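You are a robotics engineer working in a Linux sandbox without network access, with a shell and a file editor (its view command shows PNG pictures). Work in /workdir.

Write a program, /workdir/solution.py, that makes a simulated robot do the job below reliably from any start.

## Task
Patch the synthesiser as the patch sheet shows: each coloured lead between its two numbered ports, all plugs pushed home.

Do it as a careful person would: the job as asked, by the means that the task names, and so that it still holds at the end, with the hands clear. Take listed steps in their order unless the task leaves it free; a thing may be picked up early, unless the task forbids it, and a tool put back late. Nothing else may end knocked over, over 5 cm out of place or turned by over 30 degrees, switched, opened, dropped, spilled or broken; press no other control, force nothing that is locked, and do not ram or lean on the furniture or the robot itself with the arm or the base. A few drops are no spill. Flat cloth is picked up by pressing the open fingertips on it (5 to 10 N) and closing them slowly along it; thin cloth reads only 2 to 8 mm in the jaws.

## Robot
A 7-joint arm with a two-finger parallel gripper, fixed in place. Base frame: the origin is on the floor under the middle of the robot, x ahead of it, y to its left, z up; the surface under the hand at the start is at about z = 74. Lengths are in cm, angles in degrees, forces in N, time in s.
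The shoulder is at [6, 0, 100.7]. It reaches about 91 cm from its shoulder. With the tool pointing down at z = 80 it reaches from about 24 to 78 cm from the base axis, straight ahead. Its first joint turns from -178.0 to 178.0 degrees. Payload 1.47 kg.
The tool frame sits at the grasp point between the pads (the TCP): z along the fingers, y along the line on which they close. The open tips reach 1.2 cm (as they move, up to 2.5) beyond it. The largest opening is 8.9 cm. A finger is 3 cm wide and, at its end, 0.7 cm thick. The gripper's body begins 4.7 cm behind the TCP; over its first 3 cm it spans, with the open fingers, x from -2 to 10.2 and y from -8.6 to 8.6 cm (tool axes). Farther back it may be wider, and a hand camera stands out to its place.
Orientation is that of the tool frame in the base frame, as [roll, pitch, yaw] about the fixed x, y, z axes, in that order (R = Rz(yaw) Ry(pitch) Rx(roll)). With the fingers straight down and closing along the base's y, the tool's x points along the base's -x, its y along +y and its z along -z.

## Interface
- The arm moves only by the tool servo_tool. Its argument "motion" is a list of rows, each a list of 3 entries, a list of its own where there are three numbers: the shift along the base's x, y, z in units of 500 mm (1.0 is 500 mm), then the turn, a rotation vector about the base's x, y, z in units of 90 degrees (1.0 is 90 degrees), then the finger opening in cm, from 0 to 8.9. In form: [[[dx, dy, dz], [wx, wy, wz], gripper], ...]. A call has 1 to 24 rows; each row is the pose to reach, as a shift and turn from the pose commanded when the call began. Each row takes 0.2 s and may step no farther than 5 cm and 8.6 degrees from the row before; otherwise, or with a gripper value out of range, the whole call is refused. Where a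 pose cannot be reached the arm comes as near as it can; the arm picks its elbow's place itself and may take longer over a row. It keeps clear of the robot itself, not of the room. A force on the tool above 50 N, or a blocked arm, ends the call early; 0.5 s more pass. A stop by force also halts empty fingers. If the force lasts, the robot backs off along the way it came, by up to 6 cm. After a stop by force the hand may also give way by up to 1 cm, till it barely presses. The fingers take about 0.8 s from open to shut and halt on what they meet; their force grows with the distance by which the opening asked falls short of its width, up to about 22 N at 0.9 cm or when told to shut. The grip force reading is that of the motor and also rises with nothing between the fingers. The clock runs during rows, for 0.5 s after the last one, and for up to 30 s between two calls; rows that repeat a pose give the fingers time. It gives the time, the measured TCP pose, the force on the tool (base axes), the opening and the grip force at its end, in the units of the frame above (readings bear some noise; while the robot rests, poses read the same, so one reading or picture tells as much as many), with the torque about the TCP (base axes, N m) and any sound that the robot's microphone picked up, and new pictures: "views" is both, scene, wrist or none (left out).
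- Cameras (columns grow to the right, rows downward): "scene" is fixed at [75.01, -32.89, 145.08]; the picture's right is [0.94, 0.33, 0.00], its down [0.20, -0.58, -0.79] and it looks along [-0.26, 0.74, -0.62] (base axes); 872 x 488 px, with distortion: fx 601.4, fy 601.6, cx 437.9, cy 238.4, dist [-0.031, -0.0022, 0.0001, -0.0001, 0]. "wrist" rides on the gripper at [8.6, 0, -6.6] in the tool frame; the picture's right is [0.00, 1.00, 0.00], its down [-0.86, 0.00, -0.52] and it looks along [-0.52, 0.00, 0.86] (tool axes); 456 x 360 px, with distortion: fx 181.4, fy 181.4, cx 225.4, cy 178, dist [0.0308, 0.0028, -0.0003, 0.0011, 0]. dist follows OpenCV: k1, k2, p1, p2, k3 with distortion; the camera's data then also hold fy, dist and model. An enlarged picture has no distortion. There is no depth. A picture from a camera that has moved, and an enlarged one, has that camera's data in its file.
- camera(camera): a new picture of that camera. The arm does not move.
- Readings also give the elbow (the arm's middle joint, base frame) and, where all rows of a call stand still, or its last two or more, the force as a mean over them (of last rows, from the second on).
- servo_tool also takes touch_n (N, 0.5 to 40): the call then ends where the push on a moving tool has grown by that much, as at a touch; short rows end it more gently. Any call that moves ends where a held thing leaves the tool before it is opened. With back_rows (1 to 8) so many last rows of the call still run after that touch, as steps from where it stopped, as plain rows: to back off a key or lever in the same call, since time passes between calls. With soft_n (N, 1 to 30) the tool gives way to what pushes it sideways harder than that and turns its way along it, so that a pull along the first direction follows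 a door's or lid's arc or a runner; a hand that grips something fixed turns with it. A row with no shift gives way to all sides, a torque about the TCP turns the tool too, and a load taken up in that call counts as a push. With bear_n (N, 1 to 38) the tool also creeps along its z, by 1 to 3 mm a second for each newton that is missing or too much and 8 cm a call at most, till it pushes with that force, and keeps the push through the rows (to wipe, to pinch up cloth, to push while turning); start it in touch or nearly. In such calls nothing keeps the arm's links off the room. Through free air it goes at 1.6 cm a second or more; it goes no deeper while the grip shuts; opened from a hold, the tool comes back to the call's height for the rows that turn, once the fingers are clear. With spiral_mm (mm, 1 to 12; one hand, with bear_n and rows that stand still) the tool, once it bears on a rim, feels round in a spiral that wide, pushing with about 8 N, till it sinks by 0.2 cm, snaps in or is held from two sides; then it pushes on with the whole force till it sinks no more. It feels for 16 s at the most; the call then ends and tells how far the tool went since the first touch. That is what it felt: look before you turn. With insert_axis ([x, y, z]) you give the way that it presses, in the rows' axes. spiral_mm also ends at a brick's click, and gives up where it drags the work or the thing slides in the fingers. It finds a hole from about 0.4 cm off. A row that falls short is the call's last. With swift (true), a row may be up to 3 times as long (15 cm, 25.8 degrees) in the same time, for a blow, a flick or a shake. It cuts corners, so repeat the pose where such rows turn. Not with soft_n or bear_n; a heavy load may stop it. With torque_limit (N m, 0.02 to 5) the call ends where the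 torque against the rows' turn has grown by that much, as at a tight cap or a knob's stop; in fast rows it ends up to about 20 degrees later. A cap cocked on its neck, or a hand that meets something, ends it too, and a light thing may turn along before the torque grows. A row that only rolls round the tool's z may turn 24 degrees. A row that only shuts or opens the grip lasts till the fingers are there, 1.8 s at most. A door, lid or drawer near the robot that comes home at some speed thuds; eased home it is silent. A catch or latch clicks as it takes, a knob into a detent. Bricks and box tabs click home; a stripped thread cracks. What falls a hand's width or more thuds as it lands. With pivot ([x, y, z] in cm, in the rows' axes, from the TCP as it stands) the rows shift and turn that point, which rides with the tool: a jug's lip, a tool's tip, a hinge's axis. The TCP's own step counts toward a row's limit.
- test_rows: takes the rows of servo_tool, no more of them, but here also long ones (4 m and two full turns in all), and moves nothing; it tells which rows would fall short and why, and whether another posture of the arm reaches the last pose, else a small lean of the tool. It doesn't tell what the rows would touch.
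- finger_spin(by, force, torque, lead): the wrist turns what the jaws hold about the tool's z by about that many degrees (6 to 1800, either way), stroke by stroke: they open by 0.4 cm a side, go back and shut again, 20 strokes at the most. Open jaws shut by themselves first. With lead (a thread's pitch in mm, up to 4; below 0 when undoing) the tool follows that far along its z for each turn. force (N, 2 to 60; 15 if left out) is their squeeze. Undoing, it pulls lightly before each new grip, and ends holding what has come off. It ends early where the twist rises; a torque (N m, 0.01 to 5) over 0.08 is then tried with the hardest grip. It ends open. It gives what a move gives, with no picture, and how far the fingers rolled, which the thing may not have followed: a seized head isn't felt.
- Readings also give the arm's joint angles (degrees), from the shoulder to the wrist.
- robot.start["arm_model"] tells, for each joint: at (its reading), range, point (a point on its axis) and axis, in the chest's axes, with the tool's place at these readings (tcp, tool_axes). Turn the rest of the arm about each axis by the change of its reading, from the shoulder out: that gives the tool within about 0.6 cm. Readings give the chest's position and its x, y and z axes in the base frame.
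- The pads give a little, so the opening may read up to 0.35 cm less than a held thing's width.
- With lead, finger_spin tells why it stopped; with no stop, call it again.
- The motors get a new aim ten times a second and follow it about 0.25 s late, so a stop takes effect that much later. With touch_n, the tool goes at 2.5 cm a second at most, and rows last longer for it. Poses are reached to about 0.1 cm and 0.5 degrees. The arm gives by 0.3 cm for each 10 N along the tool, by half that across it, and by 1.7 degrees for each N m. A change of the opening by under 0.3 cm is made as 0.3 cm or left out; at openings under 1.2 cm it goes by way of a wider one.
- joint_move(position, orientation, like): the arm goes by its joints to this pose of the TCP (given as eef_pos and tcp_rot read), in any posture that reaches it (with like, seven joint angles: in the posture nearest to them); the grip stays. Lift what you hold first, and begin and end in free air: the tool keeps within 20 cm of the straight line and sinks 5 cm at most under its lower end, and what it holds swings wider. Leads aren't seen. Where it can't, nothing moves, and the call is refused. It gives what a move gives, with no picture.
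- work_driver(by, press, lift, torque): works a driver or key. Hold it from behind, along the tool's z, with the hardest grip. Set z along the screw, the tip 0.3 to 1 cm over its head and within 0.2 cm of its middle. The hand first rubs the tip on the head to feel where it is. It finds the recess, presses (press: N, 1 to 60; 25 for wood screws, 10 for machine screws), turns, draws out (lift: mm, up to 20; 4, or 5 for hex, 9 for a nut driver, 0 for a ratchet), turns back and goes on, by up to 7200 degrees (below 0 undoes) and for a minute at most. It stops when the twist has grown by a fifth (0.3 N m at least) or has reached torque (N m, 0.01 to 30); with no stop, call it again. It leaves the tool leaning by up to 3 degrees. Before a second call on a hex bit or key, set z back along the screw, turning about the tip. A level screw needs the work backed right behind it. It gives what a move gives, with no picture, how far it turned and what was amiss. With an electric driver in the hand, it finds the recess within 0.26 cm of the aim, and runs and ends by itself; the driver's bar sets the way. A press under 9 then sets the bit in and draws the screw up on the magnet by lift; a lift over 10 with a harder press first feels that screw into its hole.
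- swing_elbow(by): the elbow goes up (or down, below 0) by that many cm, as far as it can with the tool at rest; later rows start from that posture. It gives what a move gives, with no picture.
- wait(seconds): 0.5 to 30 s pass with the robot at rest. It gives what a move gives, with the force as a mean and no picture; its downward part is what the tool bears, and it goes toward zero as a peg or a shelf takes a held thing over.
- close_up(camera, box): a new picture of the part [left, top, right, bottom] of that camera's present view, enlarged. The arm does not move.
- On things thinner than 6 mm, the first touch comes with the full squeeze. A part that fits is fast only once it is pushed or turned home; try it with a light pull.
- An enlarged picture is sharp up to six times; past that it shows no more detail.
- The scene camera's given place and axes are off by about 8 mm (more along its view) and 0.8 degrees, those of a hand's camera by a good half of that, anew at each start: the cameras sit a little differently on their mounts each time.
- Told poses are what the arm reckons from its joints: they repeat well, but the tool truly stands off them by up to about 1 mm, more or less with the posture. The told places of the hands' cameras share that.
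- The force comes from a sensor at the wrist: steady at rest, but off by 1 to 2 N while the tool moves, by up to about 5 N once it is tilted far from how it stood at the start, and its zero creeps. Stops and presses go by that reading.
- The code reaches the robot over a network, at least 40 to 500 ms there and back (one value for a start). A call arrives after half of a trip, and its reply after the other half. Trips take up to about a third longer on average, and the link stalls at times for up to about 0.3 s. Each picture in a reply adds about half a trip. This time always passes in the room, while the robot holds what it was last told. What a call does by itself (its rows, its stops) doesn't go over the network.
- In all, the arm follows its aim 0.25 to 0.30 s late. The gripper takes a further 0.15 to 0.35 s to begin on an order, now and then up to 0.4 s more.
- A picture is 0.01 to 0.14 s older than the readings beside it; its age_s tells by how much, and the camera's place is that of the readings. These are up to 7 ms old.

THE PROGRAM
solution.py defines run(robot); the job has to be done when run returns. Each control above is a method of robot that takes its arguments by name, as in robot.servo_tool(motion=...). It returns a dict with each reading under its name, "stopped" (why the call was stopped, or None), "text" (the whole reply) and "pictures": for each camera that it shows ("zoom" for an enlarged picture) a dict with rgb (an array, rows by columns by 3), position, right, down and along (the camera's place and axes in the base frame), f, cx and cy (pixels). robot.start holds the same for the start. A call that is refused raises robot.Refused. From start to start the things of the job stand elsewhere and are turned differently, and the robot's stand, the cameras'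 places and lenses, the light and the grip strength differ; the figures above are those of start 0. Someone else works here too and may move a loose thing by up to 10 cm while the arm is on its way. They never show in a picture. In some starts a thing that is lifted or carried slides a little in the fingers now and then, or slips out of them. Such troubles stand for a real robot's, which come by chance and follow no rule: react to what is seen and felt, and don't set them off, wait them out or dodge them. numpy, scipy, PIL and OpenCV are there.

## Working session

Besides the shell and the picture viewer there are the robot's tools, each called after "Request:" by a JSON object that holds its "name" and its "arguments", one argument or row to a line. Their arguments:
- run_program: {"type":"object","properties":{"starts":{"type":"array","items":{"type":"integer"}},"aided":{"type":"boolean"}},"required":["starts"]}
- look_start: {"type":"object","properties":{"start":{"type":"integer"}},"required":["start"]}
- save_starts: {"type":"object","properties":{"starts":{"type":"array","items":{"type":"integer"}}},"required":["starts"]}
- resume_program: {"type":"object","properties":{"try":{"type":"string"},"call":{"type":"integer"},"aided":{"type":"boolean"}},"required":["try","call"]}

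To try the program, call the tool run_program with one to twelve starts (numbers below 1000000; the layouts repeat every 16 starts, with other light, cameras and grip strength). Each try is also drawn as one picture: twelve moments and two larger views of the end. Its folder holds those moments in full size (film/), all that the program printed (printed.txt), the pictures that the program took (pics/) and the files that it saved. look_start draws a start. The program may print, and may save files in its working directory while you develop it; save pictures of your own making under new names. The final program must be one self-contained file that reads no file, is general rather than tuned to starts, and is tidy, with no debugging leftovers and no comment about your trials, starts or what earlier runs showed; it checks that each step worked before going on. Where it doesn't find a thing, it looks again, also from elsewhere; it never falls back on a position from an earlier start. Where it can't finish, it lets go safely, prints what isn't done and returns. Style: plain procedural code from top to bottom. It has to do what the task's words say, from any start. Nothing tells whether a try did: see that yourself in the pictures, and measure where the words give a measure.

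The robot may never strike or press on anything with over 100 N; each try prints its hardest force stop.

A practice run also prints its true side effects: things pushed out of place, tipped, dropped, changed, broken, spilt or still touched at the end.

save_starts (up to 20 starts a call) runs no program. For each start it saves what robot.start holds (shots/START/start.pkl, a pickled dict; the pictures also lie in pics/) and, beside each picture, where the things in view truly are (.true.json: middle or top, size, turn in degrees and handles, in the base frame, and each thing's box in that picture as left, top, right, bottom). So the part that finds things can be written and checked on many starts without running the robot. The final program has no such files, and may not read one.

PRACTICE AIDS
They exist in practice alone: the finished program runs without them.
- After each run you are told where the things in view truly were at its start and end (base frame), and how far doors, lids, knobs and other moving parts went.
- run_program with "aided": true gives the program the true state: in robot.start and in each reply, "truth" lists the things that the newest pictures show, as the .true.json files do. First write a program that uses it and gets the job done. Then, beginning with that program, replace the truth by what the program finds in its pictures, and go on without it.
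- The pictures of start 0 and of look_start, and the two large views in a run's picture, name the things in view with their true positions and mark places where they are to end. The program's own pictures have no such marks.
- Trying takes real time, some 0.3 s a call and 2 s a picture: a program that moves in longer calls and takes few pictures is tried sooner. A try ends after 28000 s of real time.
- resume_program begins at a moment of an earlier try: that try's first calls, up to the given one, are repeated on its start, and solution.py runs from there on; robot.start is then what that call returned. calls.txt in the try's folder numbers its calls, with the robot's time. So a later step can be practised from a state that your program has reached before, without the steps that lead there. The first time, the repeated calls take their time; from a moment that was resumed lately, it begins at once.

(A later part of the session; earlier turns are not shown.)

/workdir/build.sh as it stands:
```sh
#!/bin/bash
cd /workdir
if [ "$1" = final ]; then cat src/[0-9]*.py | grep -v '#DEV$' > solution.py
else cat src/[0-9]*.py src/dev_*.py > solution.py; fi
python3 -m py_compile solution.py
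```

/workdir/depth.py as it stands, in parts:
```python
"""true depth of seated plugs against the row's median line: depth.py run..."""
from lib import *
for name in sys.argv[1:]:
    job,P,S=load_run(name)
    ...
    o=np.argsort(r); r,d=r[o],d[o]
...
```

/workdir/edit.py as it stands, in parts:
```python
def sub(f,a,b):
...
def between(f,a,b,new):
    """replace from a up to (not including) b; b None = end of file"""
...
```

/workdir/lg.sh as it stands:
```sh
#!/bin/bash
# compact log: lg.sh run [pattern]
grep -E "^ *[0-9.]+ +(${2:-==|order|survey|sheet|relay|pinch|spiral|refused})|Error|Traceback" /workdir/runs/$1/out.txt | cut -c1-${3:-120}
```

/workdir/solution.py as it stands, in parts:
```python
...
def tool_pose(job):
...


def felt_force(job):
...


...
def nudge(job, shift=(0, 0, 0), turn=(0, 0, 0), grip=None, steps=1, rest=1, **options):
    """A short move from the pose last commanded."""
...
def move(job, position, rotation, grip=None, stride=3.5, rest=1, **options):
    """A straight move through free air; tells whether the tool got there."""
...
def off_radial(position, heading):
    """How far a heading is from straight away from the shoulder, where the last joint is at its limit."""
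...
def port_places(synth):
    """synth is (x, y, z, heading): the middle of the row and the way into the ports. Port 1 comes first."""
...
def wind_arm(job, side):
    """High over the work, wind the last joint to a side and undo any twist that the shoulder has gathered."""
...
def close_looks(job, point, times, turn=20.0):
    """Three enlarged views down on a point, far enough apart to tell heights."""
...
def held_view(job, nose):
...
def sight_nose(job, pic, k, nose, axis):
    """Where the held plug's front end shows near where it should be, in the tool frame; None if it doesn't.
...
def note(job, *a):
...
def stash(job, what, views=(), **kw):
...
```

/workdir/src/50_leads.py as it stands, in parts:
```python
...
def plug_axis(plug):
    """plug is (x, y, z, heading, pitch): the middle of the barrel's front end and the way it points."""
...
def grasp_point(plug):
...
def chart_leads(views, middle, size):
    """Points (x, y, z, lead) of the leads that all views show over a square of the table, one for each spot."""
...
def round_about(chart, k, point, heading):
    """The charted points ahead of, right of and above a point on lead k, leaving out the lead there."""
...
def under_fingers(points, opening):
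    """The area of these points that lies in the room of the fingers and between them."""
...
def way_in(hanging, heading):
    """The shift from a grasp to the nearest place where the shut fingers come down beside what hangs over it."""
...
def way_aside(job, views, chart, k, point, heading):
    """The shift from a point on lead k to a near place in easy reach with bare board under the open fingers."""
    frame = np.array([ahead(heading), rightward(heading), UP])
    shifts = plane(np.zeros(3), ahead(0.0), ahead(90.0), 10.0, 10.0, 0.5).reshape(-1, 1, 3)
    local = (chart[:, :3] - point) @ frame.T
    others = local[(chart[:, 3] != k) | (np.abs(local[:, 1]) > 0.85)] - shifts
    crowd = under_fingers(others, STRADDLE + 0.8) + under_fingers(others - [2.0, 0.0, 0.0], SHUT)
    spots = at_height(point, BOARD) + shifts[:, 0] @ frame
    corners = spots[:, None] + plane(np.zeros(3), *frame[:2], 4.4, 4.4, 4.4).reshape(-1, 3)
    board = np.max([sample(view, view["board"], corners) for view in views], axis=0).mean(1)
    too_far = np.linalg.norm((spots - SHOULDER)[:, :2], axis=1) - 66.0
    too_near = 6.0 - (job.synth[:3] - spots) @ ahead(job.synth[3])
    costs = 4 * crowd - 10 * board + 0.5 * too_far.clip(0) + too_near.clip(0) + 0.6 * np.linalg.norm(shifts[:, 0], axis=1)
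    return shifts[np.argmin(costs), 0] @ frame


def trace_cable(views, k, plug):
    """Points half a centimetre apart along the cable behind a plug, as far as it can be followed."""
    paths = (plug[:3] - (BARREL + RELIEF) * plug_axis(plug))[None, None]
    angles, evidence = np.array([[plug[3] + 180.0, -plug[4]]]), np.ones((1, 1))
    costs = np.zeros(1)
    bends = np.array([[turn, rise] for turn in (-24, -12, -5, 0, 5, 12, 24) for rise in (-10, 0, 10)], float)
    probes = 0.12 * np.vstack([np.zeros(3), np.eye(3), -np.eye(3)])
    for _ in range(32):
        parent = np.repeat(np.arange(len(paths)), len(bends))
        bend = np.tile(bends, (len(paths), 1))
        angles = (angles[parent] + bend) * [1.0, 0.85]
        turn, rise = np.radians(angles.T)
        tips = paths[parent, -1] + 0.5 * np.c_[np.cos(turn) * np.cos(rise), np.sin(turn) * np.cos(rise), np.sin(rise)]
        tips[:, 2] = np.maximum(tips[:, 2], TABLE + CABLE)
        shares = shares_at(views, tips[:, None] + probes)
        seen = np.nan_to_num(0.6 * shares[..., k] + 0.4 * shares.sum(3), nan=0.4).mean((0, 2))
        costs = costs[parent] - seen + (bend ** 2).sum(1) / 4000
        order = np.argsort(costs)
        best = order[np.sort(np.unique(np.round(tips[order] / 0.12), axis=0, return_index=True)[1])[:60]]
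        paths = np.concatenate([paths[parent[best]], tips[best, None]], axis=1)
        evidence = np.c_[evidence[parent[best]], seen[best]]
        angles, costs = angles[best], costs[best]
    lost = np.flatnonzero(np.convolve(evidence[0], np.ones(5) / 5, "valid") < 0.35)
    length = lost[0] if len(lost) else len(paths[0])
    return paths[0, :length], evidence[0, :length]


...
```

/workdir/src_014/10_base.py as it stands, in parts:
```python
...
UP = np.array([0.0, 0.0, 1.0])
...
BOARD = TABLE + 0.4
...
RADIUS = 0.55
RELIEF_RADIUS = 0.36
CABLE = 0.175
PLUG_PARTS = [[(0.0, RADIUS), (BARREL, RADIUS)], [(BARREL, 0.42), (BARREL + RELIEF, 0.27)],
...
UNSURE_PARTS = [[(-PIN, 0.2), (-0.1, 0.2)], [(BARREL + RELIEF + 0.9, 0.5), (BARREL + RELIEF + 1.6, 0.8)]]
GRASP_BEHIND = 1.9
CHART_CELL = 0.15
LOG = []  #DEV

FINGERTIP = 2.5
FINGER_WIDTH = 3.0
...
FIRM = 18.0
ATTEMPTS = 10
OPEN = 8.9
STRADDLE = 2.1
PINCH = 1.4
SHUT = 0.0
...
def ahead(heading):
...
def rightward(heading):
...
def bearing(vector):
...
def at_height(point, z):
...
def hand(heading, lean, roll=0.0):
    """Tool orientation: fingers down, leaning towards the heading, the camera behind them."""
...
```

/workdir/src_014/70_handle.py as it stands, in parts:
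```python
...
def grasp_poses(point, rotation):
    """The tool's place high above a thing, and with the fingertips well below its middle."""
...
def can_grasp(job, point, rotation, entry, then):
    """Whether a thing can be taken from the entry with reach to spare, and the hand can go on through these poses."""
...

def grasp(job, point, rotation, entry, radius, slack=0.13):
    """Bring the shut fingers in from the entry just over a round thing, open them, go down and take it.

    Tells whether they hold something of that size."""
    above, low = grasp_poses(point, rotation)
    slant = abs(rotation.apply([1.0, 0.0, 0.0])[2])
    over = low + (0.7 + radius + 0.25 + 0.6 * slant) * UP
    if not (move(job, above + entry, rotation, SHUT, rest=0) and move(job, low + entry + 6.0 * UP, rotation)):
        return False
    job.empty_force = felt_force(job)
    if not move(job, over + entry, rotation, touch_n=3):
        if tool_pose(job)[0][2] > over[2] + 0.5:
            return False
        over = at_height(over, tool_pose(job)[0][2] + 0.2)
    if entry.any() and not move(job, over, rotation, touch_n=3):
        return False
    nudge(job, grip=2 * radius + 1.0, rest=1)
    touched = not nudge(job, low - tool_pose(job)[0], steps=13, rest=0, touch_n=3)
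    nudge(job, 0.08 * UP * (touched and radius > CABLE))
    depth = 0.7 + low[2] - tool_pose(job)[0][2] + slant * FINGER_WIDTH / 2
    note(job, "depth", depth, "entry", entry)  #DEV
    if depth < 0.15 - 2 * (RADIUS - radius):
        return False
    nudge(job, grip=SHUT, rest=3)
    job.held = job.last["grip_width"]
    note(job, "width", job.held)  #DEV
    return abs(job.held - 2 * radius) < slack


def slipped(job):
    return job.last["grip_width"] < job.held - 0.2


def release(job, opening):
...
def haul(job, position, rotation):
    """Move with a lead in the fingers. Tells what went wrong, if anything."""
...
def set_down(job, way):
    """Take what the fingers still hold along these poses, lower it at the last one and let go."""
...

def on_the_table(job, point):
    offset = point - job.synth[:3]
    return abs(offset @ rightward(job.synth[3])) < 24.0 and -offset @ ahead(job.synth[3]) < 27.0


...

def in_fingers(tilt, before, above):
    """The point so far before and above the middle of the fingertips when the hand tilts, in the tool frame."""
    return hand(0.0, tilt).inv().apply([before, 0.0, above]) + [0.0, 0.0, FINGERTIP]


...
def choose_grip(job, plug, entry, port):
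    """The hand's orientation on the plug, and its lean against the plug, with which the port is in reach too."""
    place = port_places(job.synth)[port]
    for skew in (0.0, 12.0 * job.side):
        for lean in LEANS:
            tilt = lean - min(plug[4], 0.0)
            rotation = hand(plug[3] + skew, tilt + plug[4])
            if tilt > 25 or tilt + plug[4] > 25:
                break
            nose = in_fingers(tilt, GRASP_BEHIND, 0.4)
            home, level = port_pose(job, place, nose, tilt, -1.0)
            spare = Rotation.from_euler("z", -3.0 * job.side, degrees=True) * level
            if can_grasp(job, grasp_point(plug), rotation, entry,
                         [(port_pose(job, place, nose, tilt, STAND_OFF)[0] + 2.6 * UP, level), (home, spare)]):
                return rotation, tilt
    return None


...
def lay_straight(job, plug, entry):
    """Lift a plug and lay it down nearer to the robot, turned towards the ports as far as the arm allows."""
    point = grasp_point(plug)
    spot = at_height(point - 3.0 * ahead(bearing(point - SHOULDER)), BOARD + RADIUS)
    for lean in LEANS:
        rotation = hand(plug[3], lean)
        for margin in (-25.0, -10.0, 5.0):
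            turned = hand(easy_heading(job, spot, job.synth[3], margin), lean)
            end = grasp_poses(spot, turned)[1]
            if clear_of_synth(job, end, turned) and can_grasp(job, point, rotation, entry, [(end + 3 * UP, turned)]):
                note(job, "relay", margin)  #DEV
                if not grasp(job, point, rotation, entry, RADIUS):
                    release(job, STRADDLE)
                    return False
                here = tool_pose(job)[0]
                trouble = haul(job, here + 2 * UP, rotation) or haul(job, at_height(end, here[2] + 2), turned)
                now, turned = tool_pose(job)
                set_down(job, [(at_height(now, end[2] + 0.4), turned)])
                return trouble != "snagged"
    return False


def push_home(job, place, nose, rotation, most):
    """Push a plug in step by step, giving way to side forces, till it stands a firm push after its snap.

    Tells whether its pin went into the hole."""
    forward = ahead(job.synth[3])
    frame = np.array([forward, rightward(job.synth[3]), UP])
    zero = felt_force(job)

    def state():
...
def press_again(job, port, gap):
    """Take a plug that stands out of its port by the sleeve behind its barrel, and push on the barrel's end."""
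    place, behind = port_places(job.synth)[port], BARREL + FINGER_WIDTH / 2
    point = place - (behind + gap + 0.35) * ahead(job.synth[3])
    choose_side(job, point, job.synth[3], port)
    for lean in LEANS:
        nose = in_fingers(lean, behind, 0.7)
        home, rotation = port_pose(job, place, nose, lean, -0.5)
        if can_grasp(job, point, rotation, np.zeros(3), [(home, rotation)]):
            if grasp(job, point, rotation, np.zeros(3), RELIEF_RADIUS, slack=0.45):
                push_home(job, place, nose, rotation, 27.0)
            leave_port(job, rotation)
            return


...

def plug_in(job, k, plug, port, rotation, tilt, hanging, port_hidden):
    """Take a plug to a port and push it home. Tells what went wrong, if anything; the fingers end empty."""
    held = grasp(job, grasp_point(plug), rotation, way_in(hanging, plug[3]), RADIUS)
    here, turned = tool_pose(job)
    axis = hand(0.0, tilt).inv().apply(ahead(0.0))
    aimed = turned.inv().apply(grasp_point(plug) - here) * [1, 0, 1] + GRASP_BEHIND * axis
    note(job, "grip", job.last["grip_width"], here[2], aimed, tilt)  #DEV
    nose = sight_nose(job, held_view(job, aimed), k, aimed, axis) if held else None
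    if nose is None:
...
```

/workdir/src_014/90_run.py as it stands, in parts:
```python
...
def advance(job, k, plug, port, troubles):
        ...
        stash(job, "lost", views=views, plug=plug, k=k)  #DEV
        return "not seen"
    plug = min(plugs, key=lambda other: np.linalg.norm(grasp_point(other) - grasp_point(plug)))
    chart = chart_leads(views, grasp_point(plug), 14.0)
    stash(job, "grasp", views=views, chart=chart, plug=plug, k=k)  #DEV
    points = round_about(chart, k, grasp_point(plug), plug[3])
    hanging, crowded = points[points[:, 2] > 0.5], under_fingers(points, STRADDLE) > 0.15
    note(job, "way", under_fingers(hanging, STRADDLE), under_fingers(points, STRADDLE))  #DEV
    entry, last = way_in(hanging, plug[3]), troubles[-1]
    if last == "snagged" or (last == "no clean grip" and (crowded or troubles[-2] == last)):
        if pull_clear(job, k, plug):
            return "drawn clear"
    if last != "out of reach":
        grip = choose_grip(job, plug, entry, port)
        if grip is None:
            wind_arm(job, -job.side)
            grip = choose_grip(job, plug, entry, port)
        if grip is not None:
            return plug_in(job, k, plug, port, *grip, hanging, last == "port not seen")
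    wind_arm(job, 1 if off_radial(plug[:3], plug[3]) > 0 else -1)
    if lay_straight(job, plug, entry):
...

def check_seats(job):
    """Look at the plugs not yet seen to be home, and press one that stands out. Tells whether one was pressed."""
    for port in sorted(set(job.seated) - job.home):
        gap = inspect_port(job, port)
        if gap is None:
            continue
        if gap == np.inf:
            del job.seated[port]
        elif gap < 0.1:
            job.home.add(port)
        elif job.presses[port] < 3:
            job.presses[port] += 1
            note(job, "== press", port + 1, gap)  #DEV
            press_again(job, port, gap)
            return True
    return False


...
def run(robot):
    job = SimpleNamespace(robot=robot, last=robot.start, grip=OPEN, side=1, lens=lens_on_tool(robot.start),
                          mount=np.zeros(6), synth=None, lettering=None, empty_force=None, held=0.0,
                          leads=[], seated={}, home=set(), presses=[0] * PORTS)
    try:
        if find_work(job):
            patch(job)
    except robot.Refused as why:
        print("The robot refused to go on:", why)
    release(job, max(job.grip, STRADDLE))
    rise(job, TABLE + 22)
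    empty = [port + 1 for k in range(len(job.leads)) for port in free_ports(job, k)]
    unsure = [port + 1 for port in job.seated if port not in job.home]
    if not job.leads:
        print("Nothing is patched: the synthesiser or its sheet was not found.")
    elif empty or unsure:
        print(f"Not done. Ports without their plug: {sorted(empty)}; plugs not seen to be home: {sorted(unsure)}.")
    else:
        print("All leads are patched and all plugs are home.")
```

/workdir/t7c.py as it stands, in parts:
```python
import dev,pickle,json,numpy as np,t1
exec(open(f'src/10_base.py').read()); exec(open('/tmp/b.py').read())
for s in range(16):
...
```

```bash
cd /workdir && cat > /tmp/e1.py <<'EOF'
from edit import *
sub('10_base.py','RELIEF_RADIUS = 0.36\n','')
sub('10_base.py','GRASP_BEHIND = 1.9\n','''GRASP_BEHIND = 1.9
BY_BARREL = SimpleNamespace(radius=RADIUS, least=0.97, most=1.23)
BY_SLEEVE = SimpleNamespace(radius=0.36, least=0.27, most=1.17)
BY_CABLE = SimpleNamespace(radius=CABLE, least=0.2, most=0.8)
''')
sub('10_base.py','ATTEMPTS = 10','ATTEMPTS = 20')
sub('50_leads.py','''    costs = 4 * crowd - 10 * board + 0.5 * too_far.clip(0) + too_near.clip(0) + 0.6 * np.linalg.norm(shifts[:, 0], axis=1)
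    return shifts[np.argmin(costs), 0] @ frame
''','''    costs = 4 * crowd - 10 * board + 0.5 * too_far.clip(0) + too_near.clip(0)
    return shifts[np.argmin(costs + 0.6 * np.linalg.norm(shifts[:, 0], axis=1)), 0] @ frame
''')
between('70_handle.py','def grasp(job','def slipped','''def grasp(job, point, rotation, entry, part):
    """Bring the shut fingers in from the entry just over a part of a lead, open them, go down and take it.

    Tells whether they hold something of that size."""
    above, low = grasp_poses(point, rotation)
    slant = abs(rotation.apply([1.0, 0.0, 0.0])[2])
    over = low + (0.7 + part.radius + 0.25 + 0.6 * slant) * UP
    if not (move(job, above + entry, rotation, SHUT, rest=0) and move(job, low + entry + 6.0 * UP, rotation)):
        return False
    job.empty_force = felt_force(job)
    if not move(job, over + entry, rotation, touch_n=3):
        if tool_pose(job)[0][2] > over[2] + 0.5:
            return False
        over = at_height(over, tool_pose(job)[0][2] + 0.2)
    if entry.any() and not move(job, over, rotation, touch_n=3):
        return False
    nudge(job, grip=2 * part.radius + 1.0, rest=1)
    touched = not nudge(job, low - tool_pose(job)[0], steps=13, rest=0, touch_n=3)
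    nudge(job, 0.08 * UP * (touched and part is not BY_CABLE))
    depth = 0.7 + low[2] - tool_pose(job)[0][2] + slant * FINGER_WIDTH / 2
    note(job, "depth", depth, "entry", entry)  #DEV
    if depth < 0.15 - 2 * (RADIUS - part.radius):
        return False
    nudge(job, grip=SHUT, rest=3)
    job.held = job.last["grip_width"]
    job.shallow = depth < 0.25 or job.held < 2 * part.radius - 0.05
    note(job, "width", job.held)  #DEV
    return part.least < job.held < part.most


''')
between('70_handle.py','def on_the_table','def in_fingers','''def carry_over(job, lift, way):
    """Lift what the fingers hold, take it over these poses and set it down. Tells what went wrong, if anything."""
    here, turned = tool_pose(job)
    for position, rotation in [(here, turned)] + way:
        if trouble := haul(job, at_height(position, here[2] + lift), rotation):
            break
    now, turned = tool_pose(job)
    set_down(job, [(at_height(now, min(now[2], way[-1][0][2])), turned)])
    return trouble


def on_the_table(job, point):
    offset = point - job.synth[:3]
    return abs(offset @ rightward(job.synth[3])) < 24.0 and -offset @ ahead(job.synth[3]) < 27.0


def pinch_spots(job, chart, k, plug, path):
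    """Up to three places, well apart, where the fingers have most room on the cable behind a plug."""
    spots, best = [], []
    for i in range(2, len(path) - 2):
        along, shift = bearing(path[i - 2] - path[i + 2]), at_height(path[i] - grasp_point(plug), 0.0)
        points = round_about(chart, k, path[i], along)
        hanging, lying = points[points[:, 2] > 0.7], points[(points[:, 2] <= 0.7) & (points[:, 2] > -0.5)]
        cost = 0.15 * abs(i - 4) + 6 * under_fingers(lying, PINCH) + under_fingers(hanging, PINCH)
        if on_the_table(job, path[i] + shift):
            spots.append((cost, i, along, shift, way_in(hanging, along)))
    for spot in sorted(spots):
        if len(best) < 3 and all(abs(spot[1] - other[1]) >= 4 for other in best):
            best.append(spot)
    note(job, "spots", [[spot[1], spot[0]] for spot in best], len(path))  #DEV
    return [(path[i], along, shift, entry) for _, i, along, shift, entry in best]


def pull_clear(job, k, plug):
    """Draw a plug by its own cable out from among other leads and on to bare board; tells whether it was drawn."""
    middle = at_height(plug[:3] - 8 * plug_axis(plug), BOARD + RADIUS)
    views = close_looks(job, middle, 1.5)
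    if len(views) < 2:
        return False
    path, chart = trace_cable(views, k, plug)[:19], chart_leads(views, middle, 22.0)
    stash(job, "pull", views=views, chart=chart, path=path, plug=plug, k=k)  #DEV
    for point, along, shift, entry in pinch_spots(job, chart, k, plug, path):
        aside = way_aside(job, views, chart, k, point, along)
        for turn, lean in ((0.0, 0.0), (15.0 * job.side, 0.0), (180.0, 0.0), (0.0, 10.0), (0.0, 18.0)):
            rotation = hand(along + turn, lean)
            end = grasp_poses(point, rotation)[1] + shift + 0.8 * UP
            way = [(end, rotation)] + [(end + aside, rotation)] * bool(aside.any())
            if can_grasp(job, point, rotation, entry, way):
                note(job, "pinch", point, "shift", shift, "aside", aside)  #DEV
                if grasp(job, point, rotation, entry, BY_CABLE):
                    carry_over(job, 1.0, way)
                    return True
                release(job, PINCH)
                break
    return False


''')
between('70_handle.py','''                if not grasp(job, point, rotation, entry, RADIUS):''','def push_home','''                if grasp(job, point, rotation, entry, BY_BARREL):
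                    return carry_over(job, 2.0, [(end + 0.4 * UP, turned)]) != "snagged"
                release(job, STRADDLE)
                return False
    return False


''')
sub('70_handle.py','RELIEF_RADIUS, slack=0.45','BY_SLEEVE')
between('70_handle.py','def plug_in','    place = port_places(job.synth)[port]\n    before','''def plug_in(job, k, plug, port, tilt, hanging, port_hidden):
    """Take the held plug to a port and push it home. Tells what went wrong, if anything; the fingers end empty."""
    here, turned = tool_pose(job)
    axis = hand(0.0, tilt).inv().apply(ahead(0.0))
    aimed = turned.inv().apply(grasp_point(plug) - here) * [1, 0, 1] + GRASP_BEHIND * axis
    note(job, "grip", job.last["grip_width"], here[2], aimed, tilt)  #DEV
    nose = sight_nose(job, held_view(job, aimed), k, aimed, axis)
    if nose is None:
        release(job, STRADDLE)
        return "no clean grip"
''')
sub('50_leads.py','''    length = lost[0] if len(lost) else len(paths[0])
    return paths[0, :length], evidence[0, :length]
''','''    return paths[0, :lost[0]] if len(lost) else paths[0]
''')
between('90_run.py','''    if last != "out of reach":''','def check_seats','''    grip = None if last == "out of reach" else choose_grip(job, plug, entry, port)
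    if grip is None and last != "out of reach":
        wind_arm(job, -job.side)
        grip = choose_grip(job, plug, entry, port)
    if grip is None:
        wind_arm(job, 1 if off_radial(plug[:3], plug[3]) > 0 else -1)
        if lay_straight(job, plug, entry):
            return "laid straight"
        return "drawn clear" if pull_clear(job, k, plug) else "no way to take it"
    rotation, tilt = grip
    if not grasp(job, grasp_point(plug), rotation, entry, BY_BARREL):
        release(job, STRADDLE)
        return "no clean grip"
    if job.shallow and last != "laid aside" and aside.any():
        note(job, "aside", aside)  #DEV
        trouble = carry_over(job, 1.2, [(tool_pose(job)[0] + aside, rotation)])
        return "snagged" if trouble == "snagged" else "laid aside"
    return plug_in(job, k, plug, port, tilt, hanging, last == "port not seen")


''')
sub('90_run.py','''    entry, last = way_in(hanging, plug[3]), troubles[-1]
''','''    entry, aside = way_in(hanging, plug[3]), way_aside(job, views, chart, k, grasp_point(plug), plug[3])
    last = troubles[-1]
''')
sub('90_run.py','empty_force=None, held=0.0,','empty_force=None, held=0.0, shallow=False,')
EOF
PYTHONPATH=. python3 /tmp/e1.py && ./build.sh && awk 'length>120' solution.py | grep -v '#DEV' | cut -c1-150; sed -n '/^def advance/,/^def check_seats/p' src/90_run.py
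```

```text
        s += " err " + _fmt(np.array([d @ ahead(p[3]), d @ rightward(p[3]), d[2], (p[3] - t["yaw"]) % 180 - 90, t["tilt"]]))
        "clock", "eef_pos", "tcp_rot", "force", "mean force", "torque", "grip_width", "grasp_force", "joint angles", "elbow",
    note(job, "   .", "#%d" % job.robot.calls, np.array(r["eef_pos"]), np.array(r["tcp_rot"]), np.array(r["force"]), r["grip_width"], "j", np.round(r[
    _STASH.append(dict(kw, what=what, views=ids, clock=job.last["clock"], synth=job.synth.copy(), seated=dict(job.seated)))
        _pickle.dump(dict(pics=_PICS, stash=_STASH, leads=job and job.leads, lens=job and job.lens, lettering=job and job.lettering), open("pics.pkl",
def advance(job, k, plug, port, troubles):
    """One attempt at one plug, given what went wrong before. Tells what keeps it from being in its port."""
    choose_side(job, plug[:3], plug[3], port)
    views = close_looks(job, grasp_point(plug), 2.0, 20.0 + 30.0 * (troubles.count("not seen") % 2))
    LOG.clear()  #DEV
    plugs = find_plugs(job, views, k, grasp_point(plug), 14.0, 14.0) if len(views) > 1 else []
    note(job, "close", NAME(job, k), port + 1, LOG, *[CHECK(job, k, p) for p in plugs])  #DEV
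    if not plugs:
        stash(job, "lost", views=views, plug=plug, k=k)  #DEV
        return "not seen"
    plug = min(plugs, key=lambda other: np.linalg.norm(grasp_point(other) - grasp_point(plug)))
    chart = chart_leads(views, grasp_point(plug), 14.0)
    stash(job, "grasp", views=views, chart=chart, plug=plug, k=k)  #DEV
    points = round_about(chart, k, grasp_point(plug), plug[3])
    hanging, crowded = points[points[:, 2] > 0.5], under_fingers(points, STRADDLE) > 0.15
    note(job, "way", under_fingers(hanging, STRADDLE), under_fingers(points, STRADDLE))  #DEV
    entry, aside = way_in(hanging, plug[3]), way_aside(job, views, chart, k, grasp_point(plug), plug[3])
    last = troubles[-1]
    if last == "snagged" or (last == "no clean grip" and (crowded or troubles[-2] == last)):
        if pull_clear(job, k, plug):
            return "drawn clear"
    grip = None if last == "out of reach" else choose_grip(job, plug, entry, port)
    if grip is None and last != "out of reach":
        wind_arm(job, -job.side)
        grip = choose_grip(job, plug, entry, port)
    if grip is None:
        wind_arm(job, 1 if off_radial(plug[:3], plug[3]) > 0 else -1)
        if lay_straight(job, plug, entry):
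            return "laid straight"
        return "drawn clear" if pull_clear(job, k, plug) else "no way to take it"
    rotation, tilt = grip
    if not grasp(job, grasp_point(plug), rotation, entry, BY_BARREL):
        release(job, STRADDLE)
        return "no clean grip"
    if job.shallow and last != "laid aside" and aside.any():
        note(job, "aside", aside)  #DEV
        trouble = carry_over(job, 1.2, [(tool_pose(job)[0] + aside, rotation)])
        return "snagged" if trouble == "snagged" else "laid aside"
    return plug_in(job, k, plug, port, tilt, hanging, last == "port not seen")


def check_seats(job):
```

```bash
cd /workdir && cat > /tmp/e2.py <<'EOF'
from edit import *
sub('10_base.py','radius=0.36, least=0.27, most=1.17','radius=0.36, least=0.2, most=1.17')
sub('10_base.py','least=0.2, most=0.8','least=0.2, most=0.55')
sub('70_handle.py','return [(path[i], along, shift, entry) for _, i, along, shift, entry in best]','return [(path[i], BY_SLEEVE if i < 4 else BY_CABLE, *rest) for _, i, *rest in best]')
sub('70_handle.py','for point, along, shift, entry in pinch_spots','for point, part, along, shift, entry in pinch_spots')
sub('70_handle.py','if grasp(job, point, rotation, entry, BY_CABLE):','if grasp(job, point, rotation, entry, part):')
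sub('70_handle.py','''                release(job, PINCH)
                break''','''                release(job, 2 * part.radius + 1.0)
                break''')
sub('90_run.py','(crowded or troubles[-2] == last)','(crowded or aside.any() or troubles[-2] == last)')
EOF
PYTHONPATH=. python3 /tmp/e2.py && ./build.sh && grep -n "PINCH" src/*.py; cat runs/014_start26/calls.txt | awk '{print}' | sed -n '1,3p'; grep -n "== purple 6 None" -A3 runs/014_start26/out.txt | cut -c1-120
```

```text
src/10_base.py:58:PINCH = 1.4
src/70_handle.py:108:        cost = 0.15 * abs(i - 4) + 6 * under_fingers(lying, PINCH) + under_fingers(hanging, PINCH)
1 2.0 s joint_move
2 3.8 s servo_tool
3 4.2 s camera
858:1030.3 == purple 6 None
859-1032.9    . #604 [57.15, 26.48, 97.54] [179.8, 9.8, 143.8] [0.3, -0.1, 0.4] 8.88 j [20 17 12 95 -14 65 -106]
860-1032.9    pic 91 overview
861-1032.9 track [0.03, -0.0, 0.01] 0.95
```

```bash
cd /workdir && ./build.sh && sed -n '/^def carry_over/,/^def in_fingers/p' src/70_handle.py && cat lib.py
```

```text
def carry_over(job, lift, way):
    """Lift what the fingers hold, take it over these poses and set it down. Tells what went wrong, if anything."""
    here, turned = tool_pose(job)
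    for position, rotation in [(here, turned)] + way:
        if trouble := haul(job, at_height(position, here[2] + lift), rotation):
            break
    now, turned = tool_pose(job)
    set_down(job, [(at_height(now, min(now[2], way[-1][0][2])), turned)])
    return trouble


def on_the_table(job, point):
    offset = point - job.synth[:3]
    return abs(offset @ rightward(job.synth[3])) < 24.0 and -offset @ ahead(job.synth[3]) < 27.0


def pinch_spots(job, chart, k, plug, path):
    """Up to three places, well apart, where the fingers have most room on the cable behind a plug."""
    spots, best = [], []
    for i in range(2, len(path) - 2):
        along, shift = bearing(path[i - 2] - path[i + 2]), at_height(path[i] - grasp_point(plug), 0.0)
        points = round_about(chart, k, path[i], along)
        hanging, lying = points[points[:, 2] > 0.7], points[(points[:, 2] <= 0.7) & (points[:, 2] > -0.5)]
        cost = 0.15 * abs(i - 4) + 6 * under_fingers(lying, PINCH) + under_fingers(hanging, PINCH)
        if on_the_table(job, path[i] + shift):
            spots.append((cost, i, along, shift, way_in(hanging, along)))
    for spot in sorted(spots):
        if len(best) < 3 and all(abs(spot[1] - other[1]) >= 4 for other in best):
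            best.append(spot)
    note(job, "spots", [[spot[1], spot[0]] for spot in best], len(path))  #DEV
    return [(path[i], BY_SLEEVE if i < 4 else BY_CABLE, *rest) for _, i, *rest in best]


def pull_clear(job, k, plug):
    """Draw a plug by its own cable out from among other leads and on to bare board; tells whether it was drawn."""
    middle = at_height(plug[:3] - 8 * plug_axis(plug), BOARD + RADIUS)
    views = close_looks(job, middle, 1.5)
    if len(views) < 2:
        return False
    path, chart = trace_cable(views, k, plug)[:19], chart_leads(views, middle, 22.0)
    stash(job, "pull", views=views, chart=chart, path=path, plug=plug, k=k)  #DEV
    for point, part, along, shift, entry in pinch_spots(job, chart, k, plug, path):
        aside = way_aside(job, views, chart, k, point, along)
        for turn, lean in ((0.0, 0.0), (15.0 * job.side, 0.0), (180.0, 0.0), (0.0, 10.0), (0.0, 18.0)):
            rotation = hand(along + turn, lean)
            end = grasp_poses(point, rotation)[1] + shift + 0.8 * UP
            way = [(end, rotation)] + [(end + aside, rotation)] * bool(aside.any())
            if can_grasp(job, point, rotation, entry, way):
                note(job, "pinch", point, "shift", shift, "aside", aside)  #DEV
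                if grasp(job, point, rotation, entry, part):
                    carry_over(job, 1.0, way)
                    return True
                release(job, 2 * part.radius + 1.0)
                break
    return False


def in_fingers(tilt, before, above):
import dev,pickle,json,time,glob,sys,numpy as np
np.set_printoptions(suppress=True,linewidth=200,precision=2)
for f in sorted(glob.glob('/workdir/src/[0-9]*.py')): exec(open(f).read())
def _fmt(v):
    if isinstance(v, np.ndarray): return str(np.round(v.astype(float), 2).tolist())
    if isinstance(v, (float, np.floating)): return "%.2f" % v
    return str(v)
def note(job,*a): print('   ',*[_fmt(v) for v in a])
COL=np.array([[0,80,255],[255,140,0],[150,0,220],[255,90,150],[255,255,255]])
IDX=dict(blue=0,orange=1,purple=2,pink=3,white=4)
def show(v): return np.uint8(np.clip(np.nan_to_num(v['shares'])@COL,0,255))
def load_run(name):
    D=pickle.load(open(f'/workdir/runs/{name}/pics.pkl','rb'))
    job=SimpleNamespace(leads=D['leads'],lens=D['lens'],lettering=D['lettering'],seated={},synth=None)
    return job,D['pics'],D['stash']
def pic_of(job,e):
    R=Rotation.from_euler('xyz',e['rot'],degrees=True)
    p=remounted(e['pic'],e['mount']); p['hand axes']=R.apply(camera_axes(job.lens)); return p
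def draw_chart(chart,plug,path=None,size=14):
    sc=360/size; im=np.zeros((360,360,3),np.uint8); g=grasp_point(plug); c=g if path is None else g-6*ahead(plug[3])
    px=lambda p:(int(180+sc*((p[:3]-c)@rightward(plug[3]))),int(180-sc*((p[:3]-c)@ahead(plug[3]))))
    for p in chart[np.argsort(chart[:,2])]: cv2.circle(im,px(p),2,(COL[int(p[3])]*(1 if p[2]>g[2]+0.5 else 0.45)).tolist(),-1)
    h=plug[3]; pts=[px(g+a*ahead(h)+b*rightward(h)) for a,b in ((1.5,1.75),(1.5,-1.75),(-1.5,-1.75),(-1.5,1.75))]
    cv2.polylines(im,[np.array(pts)],True,(0,255,0),1)
    if path is not None:
        for p in path: cv2.circle(im,px(p),2,(0,255,255),-1)
    return im
```

Request:
{"name": "run_program", "arguments": {
  "starts": [26,30,42,46],
  "aided": true
}}

```text
start 26: the program ran to its end; ended at 1211 s after 732 calls; force stops 0; side effects: none; picture: runs/015_start26/film.png
truly, at the start (base frame, cm): orange synth lead middle [39.3, 20.6, 74.7]; orange synth plug middle [45.6, 12.1, 74.9], turned 46.0 degrees; orange synth plug middle [48.1, 14.8, 74.9], turned 46.0 degrees; white synth lead middle [44.4, 26.0, 74.7]; white synth plug middle [50.7, 17.5, 74.9], turned 46.0 degrees; white synth plug middle [53.2, 20.2, 74.9], turned 46.0 degrees; blue synth lead middle [49.5, 31.4, 74.7]; blue synth plug middle [55.8, 22.9, 74.9], turned 46.0 degrees; blue synth plug middle [58.3, 25.5, 74.9], turned 46.0 degrees; pink synth lead middle [54.6, 36.7, 74.7]; pink synth plug middle [60.9, 28.2, 74.9], turned 46.0 degrees; pink synth plug middle [63.4, 30.9, 74.9], turned 46.0 degrees; purple synth lead middle [59.7, 42.1, 74.7]; purple synth plug middle [66.0, 33.6, 74.9], turned 46.0 degrees; purple synth plug middle [68.5, 36.3, 74.9], turned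 46.0 degrees; lead board middle [51.5, 29.5, 74.2], turned 46.0 degrees
truly, at the end (base frame, cm): orange synth lead middle [59.6, 22.1, 77.1]; orange synth plug middle [65.1, 14.2, 77.6], turned 58.0 degrees; orange synth plug middle [71.7, 24.7, 77.6], turned 58.0 degrees; white synth lead middle [52.3, 13.2, 76.0]; white synth plug middle [60.1, 6.3, 77.6], turned 58.0 degrees; white synth plug middle [61.8, 9.0, 77.6], turned 58.0 degrees; blue synth lead middle [63.3, 26.6, 77.6]; blue synth plug middle [70.0, 22.1, 77.6], turned 58.0 degrees; blue synth plug middle [75.0, 29.9, 77.6], turned 59.0 degrees; pink synth lead middle [58.8, 20.4, 76.4]; pink synth plug middle [63.4, 11.6, 77.6], turned 58.0 degrees; pink synth plug middle [66.7, 16.8, 77.6], turned 58.0 degrees; purple synth lead middle [57.5, 17.9, 78.1]; purple synth plug middle [68.4, 19.4, 77.6], turned 58.0 degrees; purple synth plug middle [58.5, 3.7, 77.6], turned 57.0 degrees; patchable synthesiser middle [74.4, 13.8, 77.9], turned -122.0 degrees
All leads are patched and all plugs are home.

start 30: the program ran to its end; ended at 1623 s after 889 calls; force stops 0; side effects: none; picture: runs/015_start30/film.png
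truly, at the start (base frame, cm): orange synth lead middle [60.9, 5.3, 74.7]; orange synth plug middle [69.5, 11.3, 74.9], turned 135.0 degrees; orange synth plug middle [66.9, 14.0, 74.9], turned 135.0 degrees; white synth lead middle [55.7, 10.5, 74.7]; white synth plug middle [64.3, 16.6, 74.9], turned 135.0 degrees; white synth plug middle [61.7, 19.2, 74.9], turned 135.0 degrees; blue synth lead middle [50.4, 15.8, 74.7]; blue synth plug middle [59.1, 21.8, 74.9], turned 135.0 degrees; blue synth plug middle [56.5, 24.4, 74.9], turned 135.0 degrees; pink synth lead middle [45.2, 21.0, 74.7]; pink synth plug middle [53.8, 27.0, 74.9], turned 135.0 degrees; pink synth plug middle [51.2, 29.7, 74.9], turned 135.0 degrees; purple synth lead middle [40.0, 26.3, 74.7]; purple synth plug middle [48.6, 32.3, 74.9], turned 135.0 degrees; purple synth plug middle [46.0, 34.9, 74.9], turned 135.0 degrees; lead board middle [52.3, 17.7, 74.2], turned 135.0 degrees
truly, at the end (base frame, cm): orange synth lead middle [53.7, 29.4, 76.6]; orange synth plug middle [64.3, 25.4, 77.6], turned 127.0 degrees; orange synth plug middle [56.9, 35.3, 77.6], turned -54.0 degrees; white synth lead middle [63.2, 11.5, 75.5]; white synth plug middle [69.9, 18.0, 77.6], turned 127.0 degrees; white synth plug middle [68.1, 20.4, 77.6], turned 127.0 degrees; blue synth lead middle [49.2, 29.5, 75.7]; blue synth plug middle [58.7, 32.8, 77.6], turned 127.0 degrees; blue synth plug middle [53.1, 40.2, 77.6], turned 127.0 degrees; pink synth lead middle [56.5, 18.9, 76.0]; pink synth plug middle [66.2, 22.9, 77.6], turned 127.0 degrees; pink synth plug middle [62.5, 27.9, 77.6], turned 127.0 degrees; purple synth lead middle [62.1, 18.6, 77.1]; purple synth plug middle [71.8, 15.5, 77.6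], turned 127.0 degrees; purple synth plug middle [60.6, 30.3, 77.6], turned 127.0 degrees; patchable synthesiser middle [68.0, 34.0, 77.9], turned -53.0 degrees
All leads are patched and all plugs are home.

start 42: the program ran to its end; ended at 1241 s after 688 calls; force stops 0; side effects: none; picture: runs/015_start42/film.png
truly, at the start (base frame, cm): orange synth lead middle [39.3, 20.6, 74.7]; orange synth plug middle [45.6, 12.1, 74.9], turned 46.0 degrees; orange synth plug middle [48.1, 14.8, 74.9], turned 46.0 degrees; white synth lead middle [44.4, 26.0, 74.7]; white synth plug middle [50.7, 17.5, 74.9], turned 46.0 degrees; white synth plug middle [53.2, 20.2, 74.9], turned 46.0 degrees; blue synth lead middle [49.5, 31.4, 74.7]; blue synth plug middle [55.8, 22.9, 74.9], turned 46.0 degrees; blue synth plug middle [58.3, 25.5, 74.9], turned 46.0 degrees; pink synth lead middle [54.6, 36.7, 74.7]; pink synth plug middle [60.9, 28.2, 74.9], turned 46.0 degrees; pink synth plug middle [63.4, 30.9, 74.9], turned 46.0 degrees; purple synth lead middle [59.7, 42.1, 74.7]; purple synth plug middle [66.0, 33.6, 74.9], turned 46.0 degrees; purple synth plug middle [68.5, 36.3, 74.9], turned 46.0 degrees; patchable synthesiser middle [73.4, 14.6, 77.9], turned -126.0 degrees
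truly, at the end (base frame, cm): orange synth lead middle [59.3, 25.6, 76.0]; orange synth plug middle [64.1, 15.6, 77.6], turned 54.0 degrees; orange synth plug middle [71.5, 25.6, 77.6], turned 54.0 degrees; white synth lead middle [50.9, 14.8, 75.9]; white synth plug middle [58.6, 8.1, 77.6], turned 54.0 degrees; white synth plug middle [60.5, 10.6, 77.6], turned 54.0 degrees; blue synth lead middle [63.6, 29.3, 77.1]; blue synth plug middle [69.6, 23.1, 77.6], turned 54.0 degrees; blue synth plug middle [75.1, 30.6, 77.6], turned 54.0 degrees; pink synth lead middle [58.9, 23.3, 75.6]; pink synth plug middle [62.3, 13.1, 77.6], turned 54.0 degrees; pink synth plug middle [66.0, 18.1, 77.6], turned 54.0 degrees; purple synth lead middle [57.6, 19.9, 77.4]; purple synth plug middle [67.8, 20.6, 77.6], turned 54.0 degrees; purple synth plug middle [56.8, 5.7, 77.6], turned 53.0 degrees; patchable synthesiser middle [73.4, 14.6, 77.9], turned -126.0 degrees
All leads are patched and all plugs are home.

start 46: the program ran to its end; ended at 1022 s after 645 calls; force stops 0; side effects: none; picture: runs/015_start46/film.png
truly, at the start (base frame, cm): orange synth lead middle [60.9, 5.3, 74.7]; orange synth plug middle [69.5, 11.3, 74.9], turned 135.0 degrees; orange synth plug middle [66.9, 14.0, 74.9], turned 135.0 degrees; white synth lead middle [55.7, 10.5, 74.7]; white synth plug middle [64.3, 16.6, 74.9], turned 135.0 degrees; white synth plug middle [61.7, 19.2, 74.9], turned 135.0 degrees; blue synth lead middle [50.4, 15.8, 74.7]; blue synth plug middle [59.1, 21.8, 74.9], turned 135.0 degrees; blue synth plug middle [56.5, 24.4, 74.9], turned 135.0 degrees; pink synth lead middle [45.2, 21.0, 74.7]; pink synth plug middle [53.8,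 27.0, 74.9], turned 135.0 degrees; pink synth plug middle [51.2, 29.7, 74.9], turned 135.0 degrees; purple synth lead middle [40.0, 26.3, 74.7]; purple synth plug middle [48.6, 32.3, 74.9], turned 135.0 degrees; purple synth plug middle [46.0, 34.9, 74.9], turned 135.0 degrees; lead board middle [52.3, 17.7, 74.2], turned 135.0 degrees
truly, at the end (base frame, cm): orange synth lead middle [53.8, 26.7, 76.4]; orange synth plug middle [64.7, 25.8, 77.6], turned 126.0 degrees; orange synth plug middle [57.3, 35.7, 77.6], turned -53.0 degrees; white synth lead middle [60.7, 14.7, 75.7]; white synth plug middle [70.3, 18.3, 77.6], turned 127.0 degrees; white synth plug middle [68.4, 20.8, 77.6], turned 126.0 degrees; blue synth lead middle [52.6, 28.9, 76.0]; blue synth plug middle [59.2, 33.2, 77.6], turned 127.0 degrees; blue synth plug middle [53.6, 40.7, 77.6], turned 127.0 degrees; pink synth lead middle [56.2, 20.4, 75.8]; pink synth plug middle [66.6, 23.3, 77.6], turned 127.0 degrees; pink synth plug middle [62.9, 28.2, 77.6], turned 126.0 degrees; purple synth lead middle [59.0, 18.1, 76.3]; purple synth plug middle [72.1, 15.8, 77.6], turned 127.0 degrees; purple synth plug middle [61.0, 30.7, 77.6], turned 127.0 degrees; patchable synthesiser middle [68.5, 34.3, 77.9], turned -53.0 degrees
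All leads are patched and all plugs are home.
```

```bash
cd /workdir && rm -rf src_015 && cp -r src src_015 && for r in $(ls runs | grep '^015'); do echo "## $r"; ./lg.sh $r '==|pinch|relay|aside|spots|spiral' 130; done; python3 depth.py $(ls runs | grep '^015')
```

```text
## 015_start26
 129.5 == pink 9 None
 221.2 == pink 7 None
 325.4 == blue 2 None
 424.5 == blue 5 None
 527.4 == orange 4 None
 623.4 == orange 8 None
 727.2 == white 11 None
 818.9 == white 10 None
 919.8 == purple 6 None
 961.2 == purple 12 no clean grip
 992.4 spots [[4 0.00] [8 0.60] [12 1.31]] 19
 992.4 pinch [69.64, 36.72, 74.54] shift [-3.62, 0.73, 0.0] aside [-5.27, -4.18, 0.0]
1022.1 == purple 12 drawn clear
1121.5 == purple 12 None
1128.2 == press 12 0.20
## 015_start30
 141.4 == blue 2 None
 245.2 == blue 5 None
 346.3 == white 11 None
 431.6 == white 10 None
 527.4 == pink 9 None
 579.1 == pink 7 snagged
 610.0 spots [[7 0.45] [11 1.05] [15 1.65]] 19
 610.0 pinch [51.39, 23.97, 74.75] shift [-0.34, -5.17, 0.0] aside [0.44, -1.03, 0.0]
 638.5 == pink 7 drawn clear
 728.9 == pink 7 None
 821.5 == orange 8 None
 860.0 == orange 4 no clean grip
 899.2 spots [[11 1.66] [2 1.99] [7 2.66]] 19
 899.2 pinch [59.04, 14.16, 74.79] shift [-7.14, -0.87, 0.0] aside [-5.31, 3.01, 0.0]
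 930.0 == orange 4 drawn clear
 990.2 aside [-0.15, -1.57, 0.0]
 999.3 == orange 4 laid aside
1113.4 == orange 4 None
1223.3 == purple 6 None
1272.0 == purple 12 no clean grip
1306.5 spots [[16 2.95] [10 6.17] [6 7.91]] 19
1306.5 pinch [49.64, 23.79, 74.76] shift [2.01, -9.4, 0.0] aside [-3.49, 4.1, 0.0]
1327.0 pinch [48.77, 26.65, 74.55] shift [1.14, -6.54, 0.0] aside [-2.53, 1.26, 0.0]
1346.4 pinch [48.18, 28.56, 74.69] shift [0.55, -4.63, 0.0] aside [-1.93, -0.51, 0.0]
1372.8 == purple 12 drawn clear
1415.4 == purple 12 no clean grip
1449.1 spots [[12 1.51] [8 6.92] [2 7.32]] 19
1449.1 pinch [50.51, 22.11, 74.85] shift [4.08, -5.81, 0.0] aside [-2.18, -1.59, 0.0]
1481.4 == purple 12 drawn clear
1579.2 == purple 12 None
## 015_start42
 144.8 == pink 9 None
 248.6 == pink 7 None
 361.8 == blue 2 None
 471.4 == blue 5 None
 586.6 == orange 4 None
 689.9 == orange 8 None
 787.8 == white 11 None
 889.5 == white 10 None
 993.7 == purple 6 None
1034.0 == purple 12 no clean grip
1066.4 spots [[4 0.00] [8 0.60] [12 1.20]] 19
1066.4 pinch [69.87, 35.42, 74.67] shift [-3.5, 1.19, 0.0] aside [-4.14, 1.83, 0.0]
1098.4 == purple 12 drawn clear
1196.0 == purple 12 None
## 015_start46
 125.4 == blue 2 None
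 216.5 == blue 5 None
 308.3 == white 11 None
 388.5 == white 10 None
 472.5 == pink 9 None
 558.0 == pink 7 None
 643.1 == orange 8 None
 728.2 == orange 4 None
 819.2 == purple 12 None
 860.1 == purple 6 no clean grip
 916.2 spiral -0.09 [-5.35, -0.58, -0.5]
 948.9 == purple 6 None
 955.0 == press 6 0.22
015_start26 -1.20 2:-0.01 4:0.01 5:0.06 6:-0.03 7:0.02 8:-0.01 9:0.04 10:0.00 11:0.00 12:-0.03
015_start30 -1.03 2:0.00 4:-0.07 5:0.00 6:-0.00 7:-0.07 8:0.01 9:-0.00 10:-0.01 11:0.01 12:0.00
015_start42 -1.09 2:0.02 4:-0.04 5:0.01 6:-0.01 7:-0.04 8:0.01 9:-0.02 10:-0.04 11:0.01 12:0.04
015_start46 -1.10 2:-0.00 4:0.02 5:-0.02 6:0.03 7:0.00 8:-0.01 9:-0.04 10:0.01 11:-0.02 12:0.03
```

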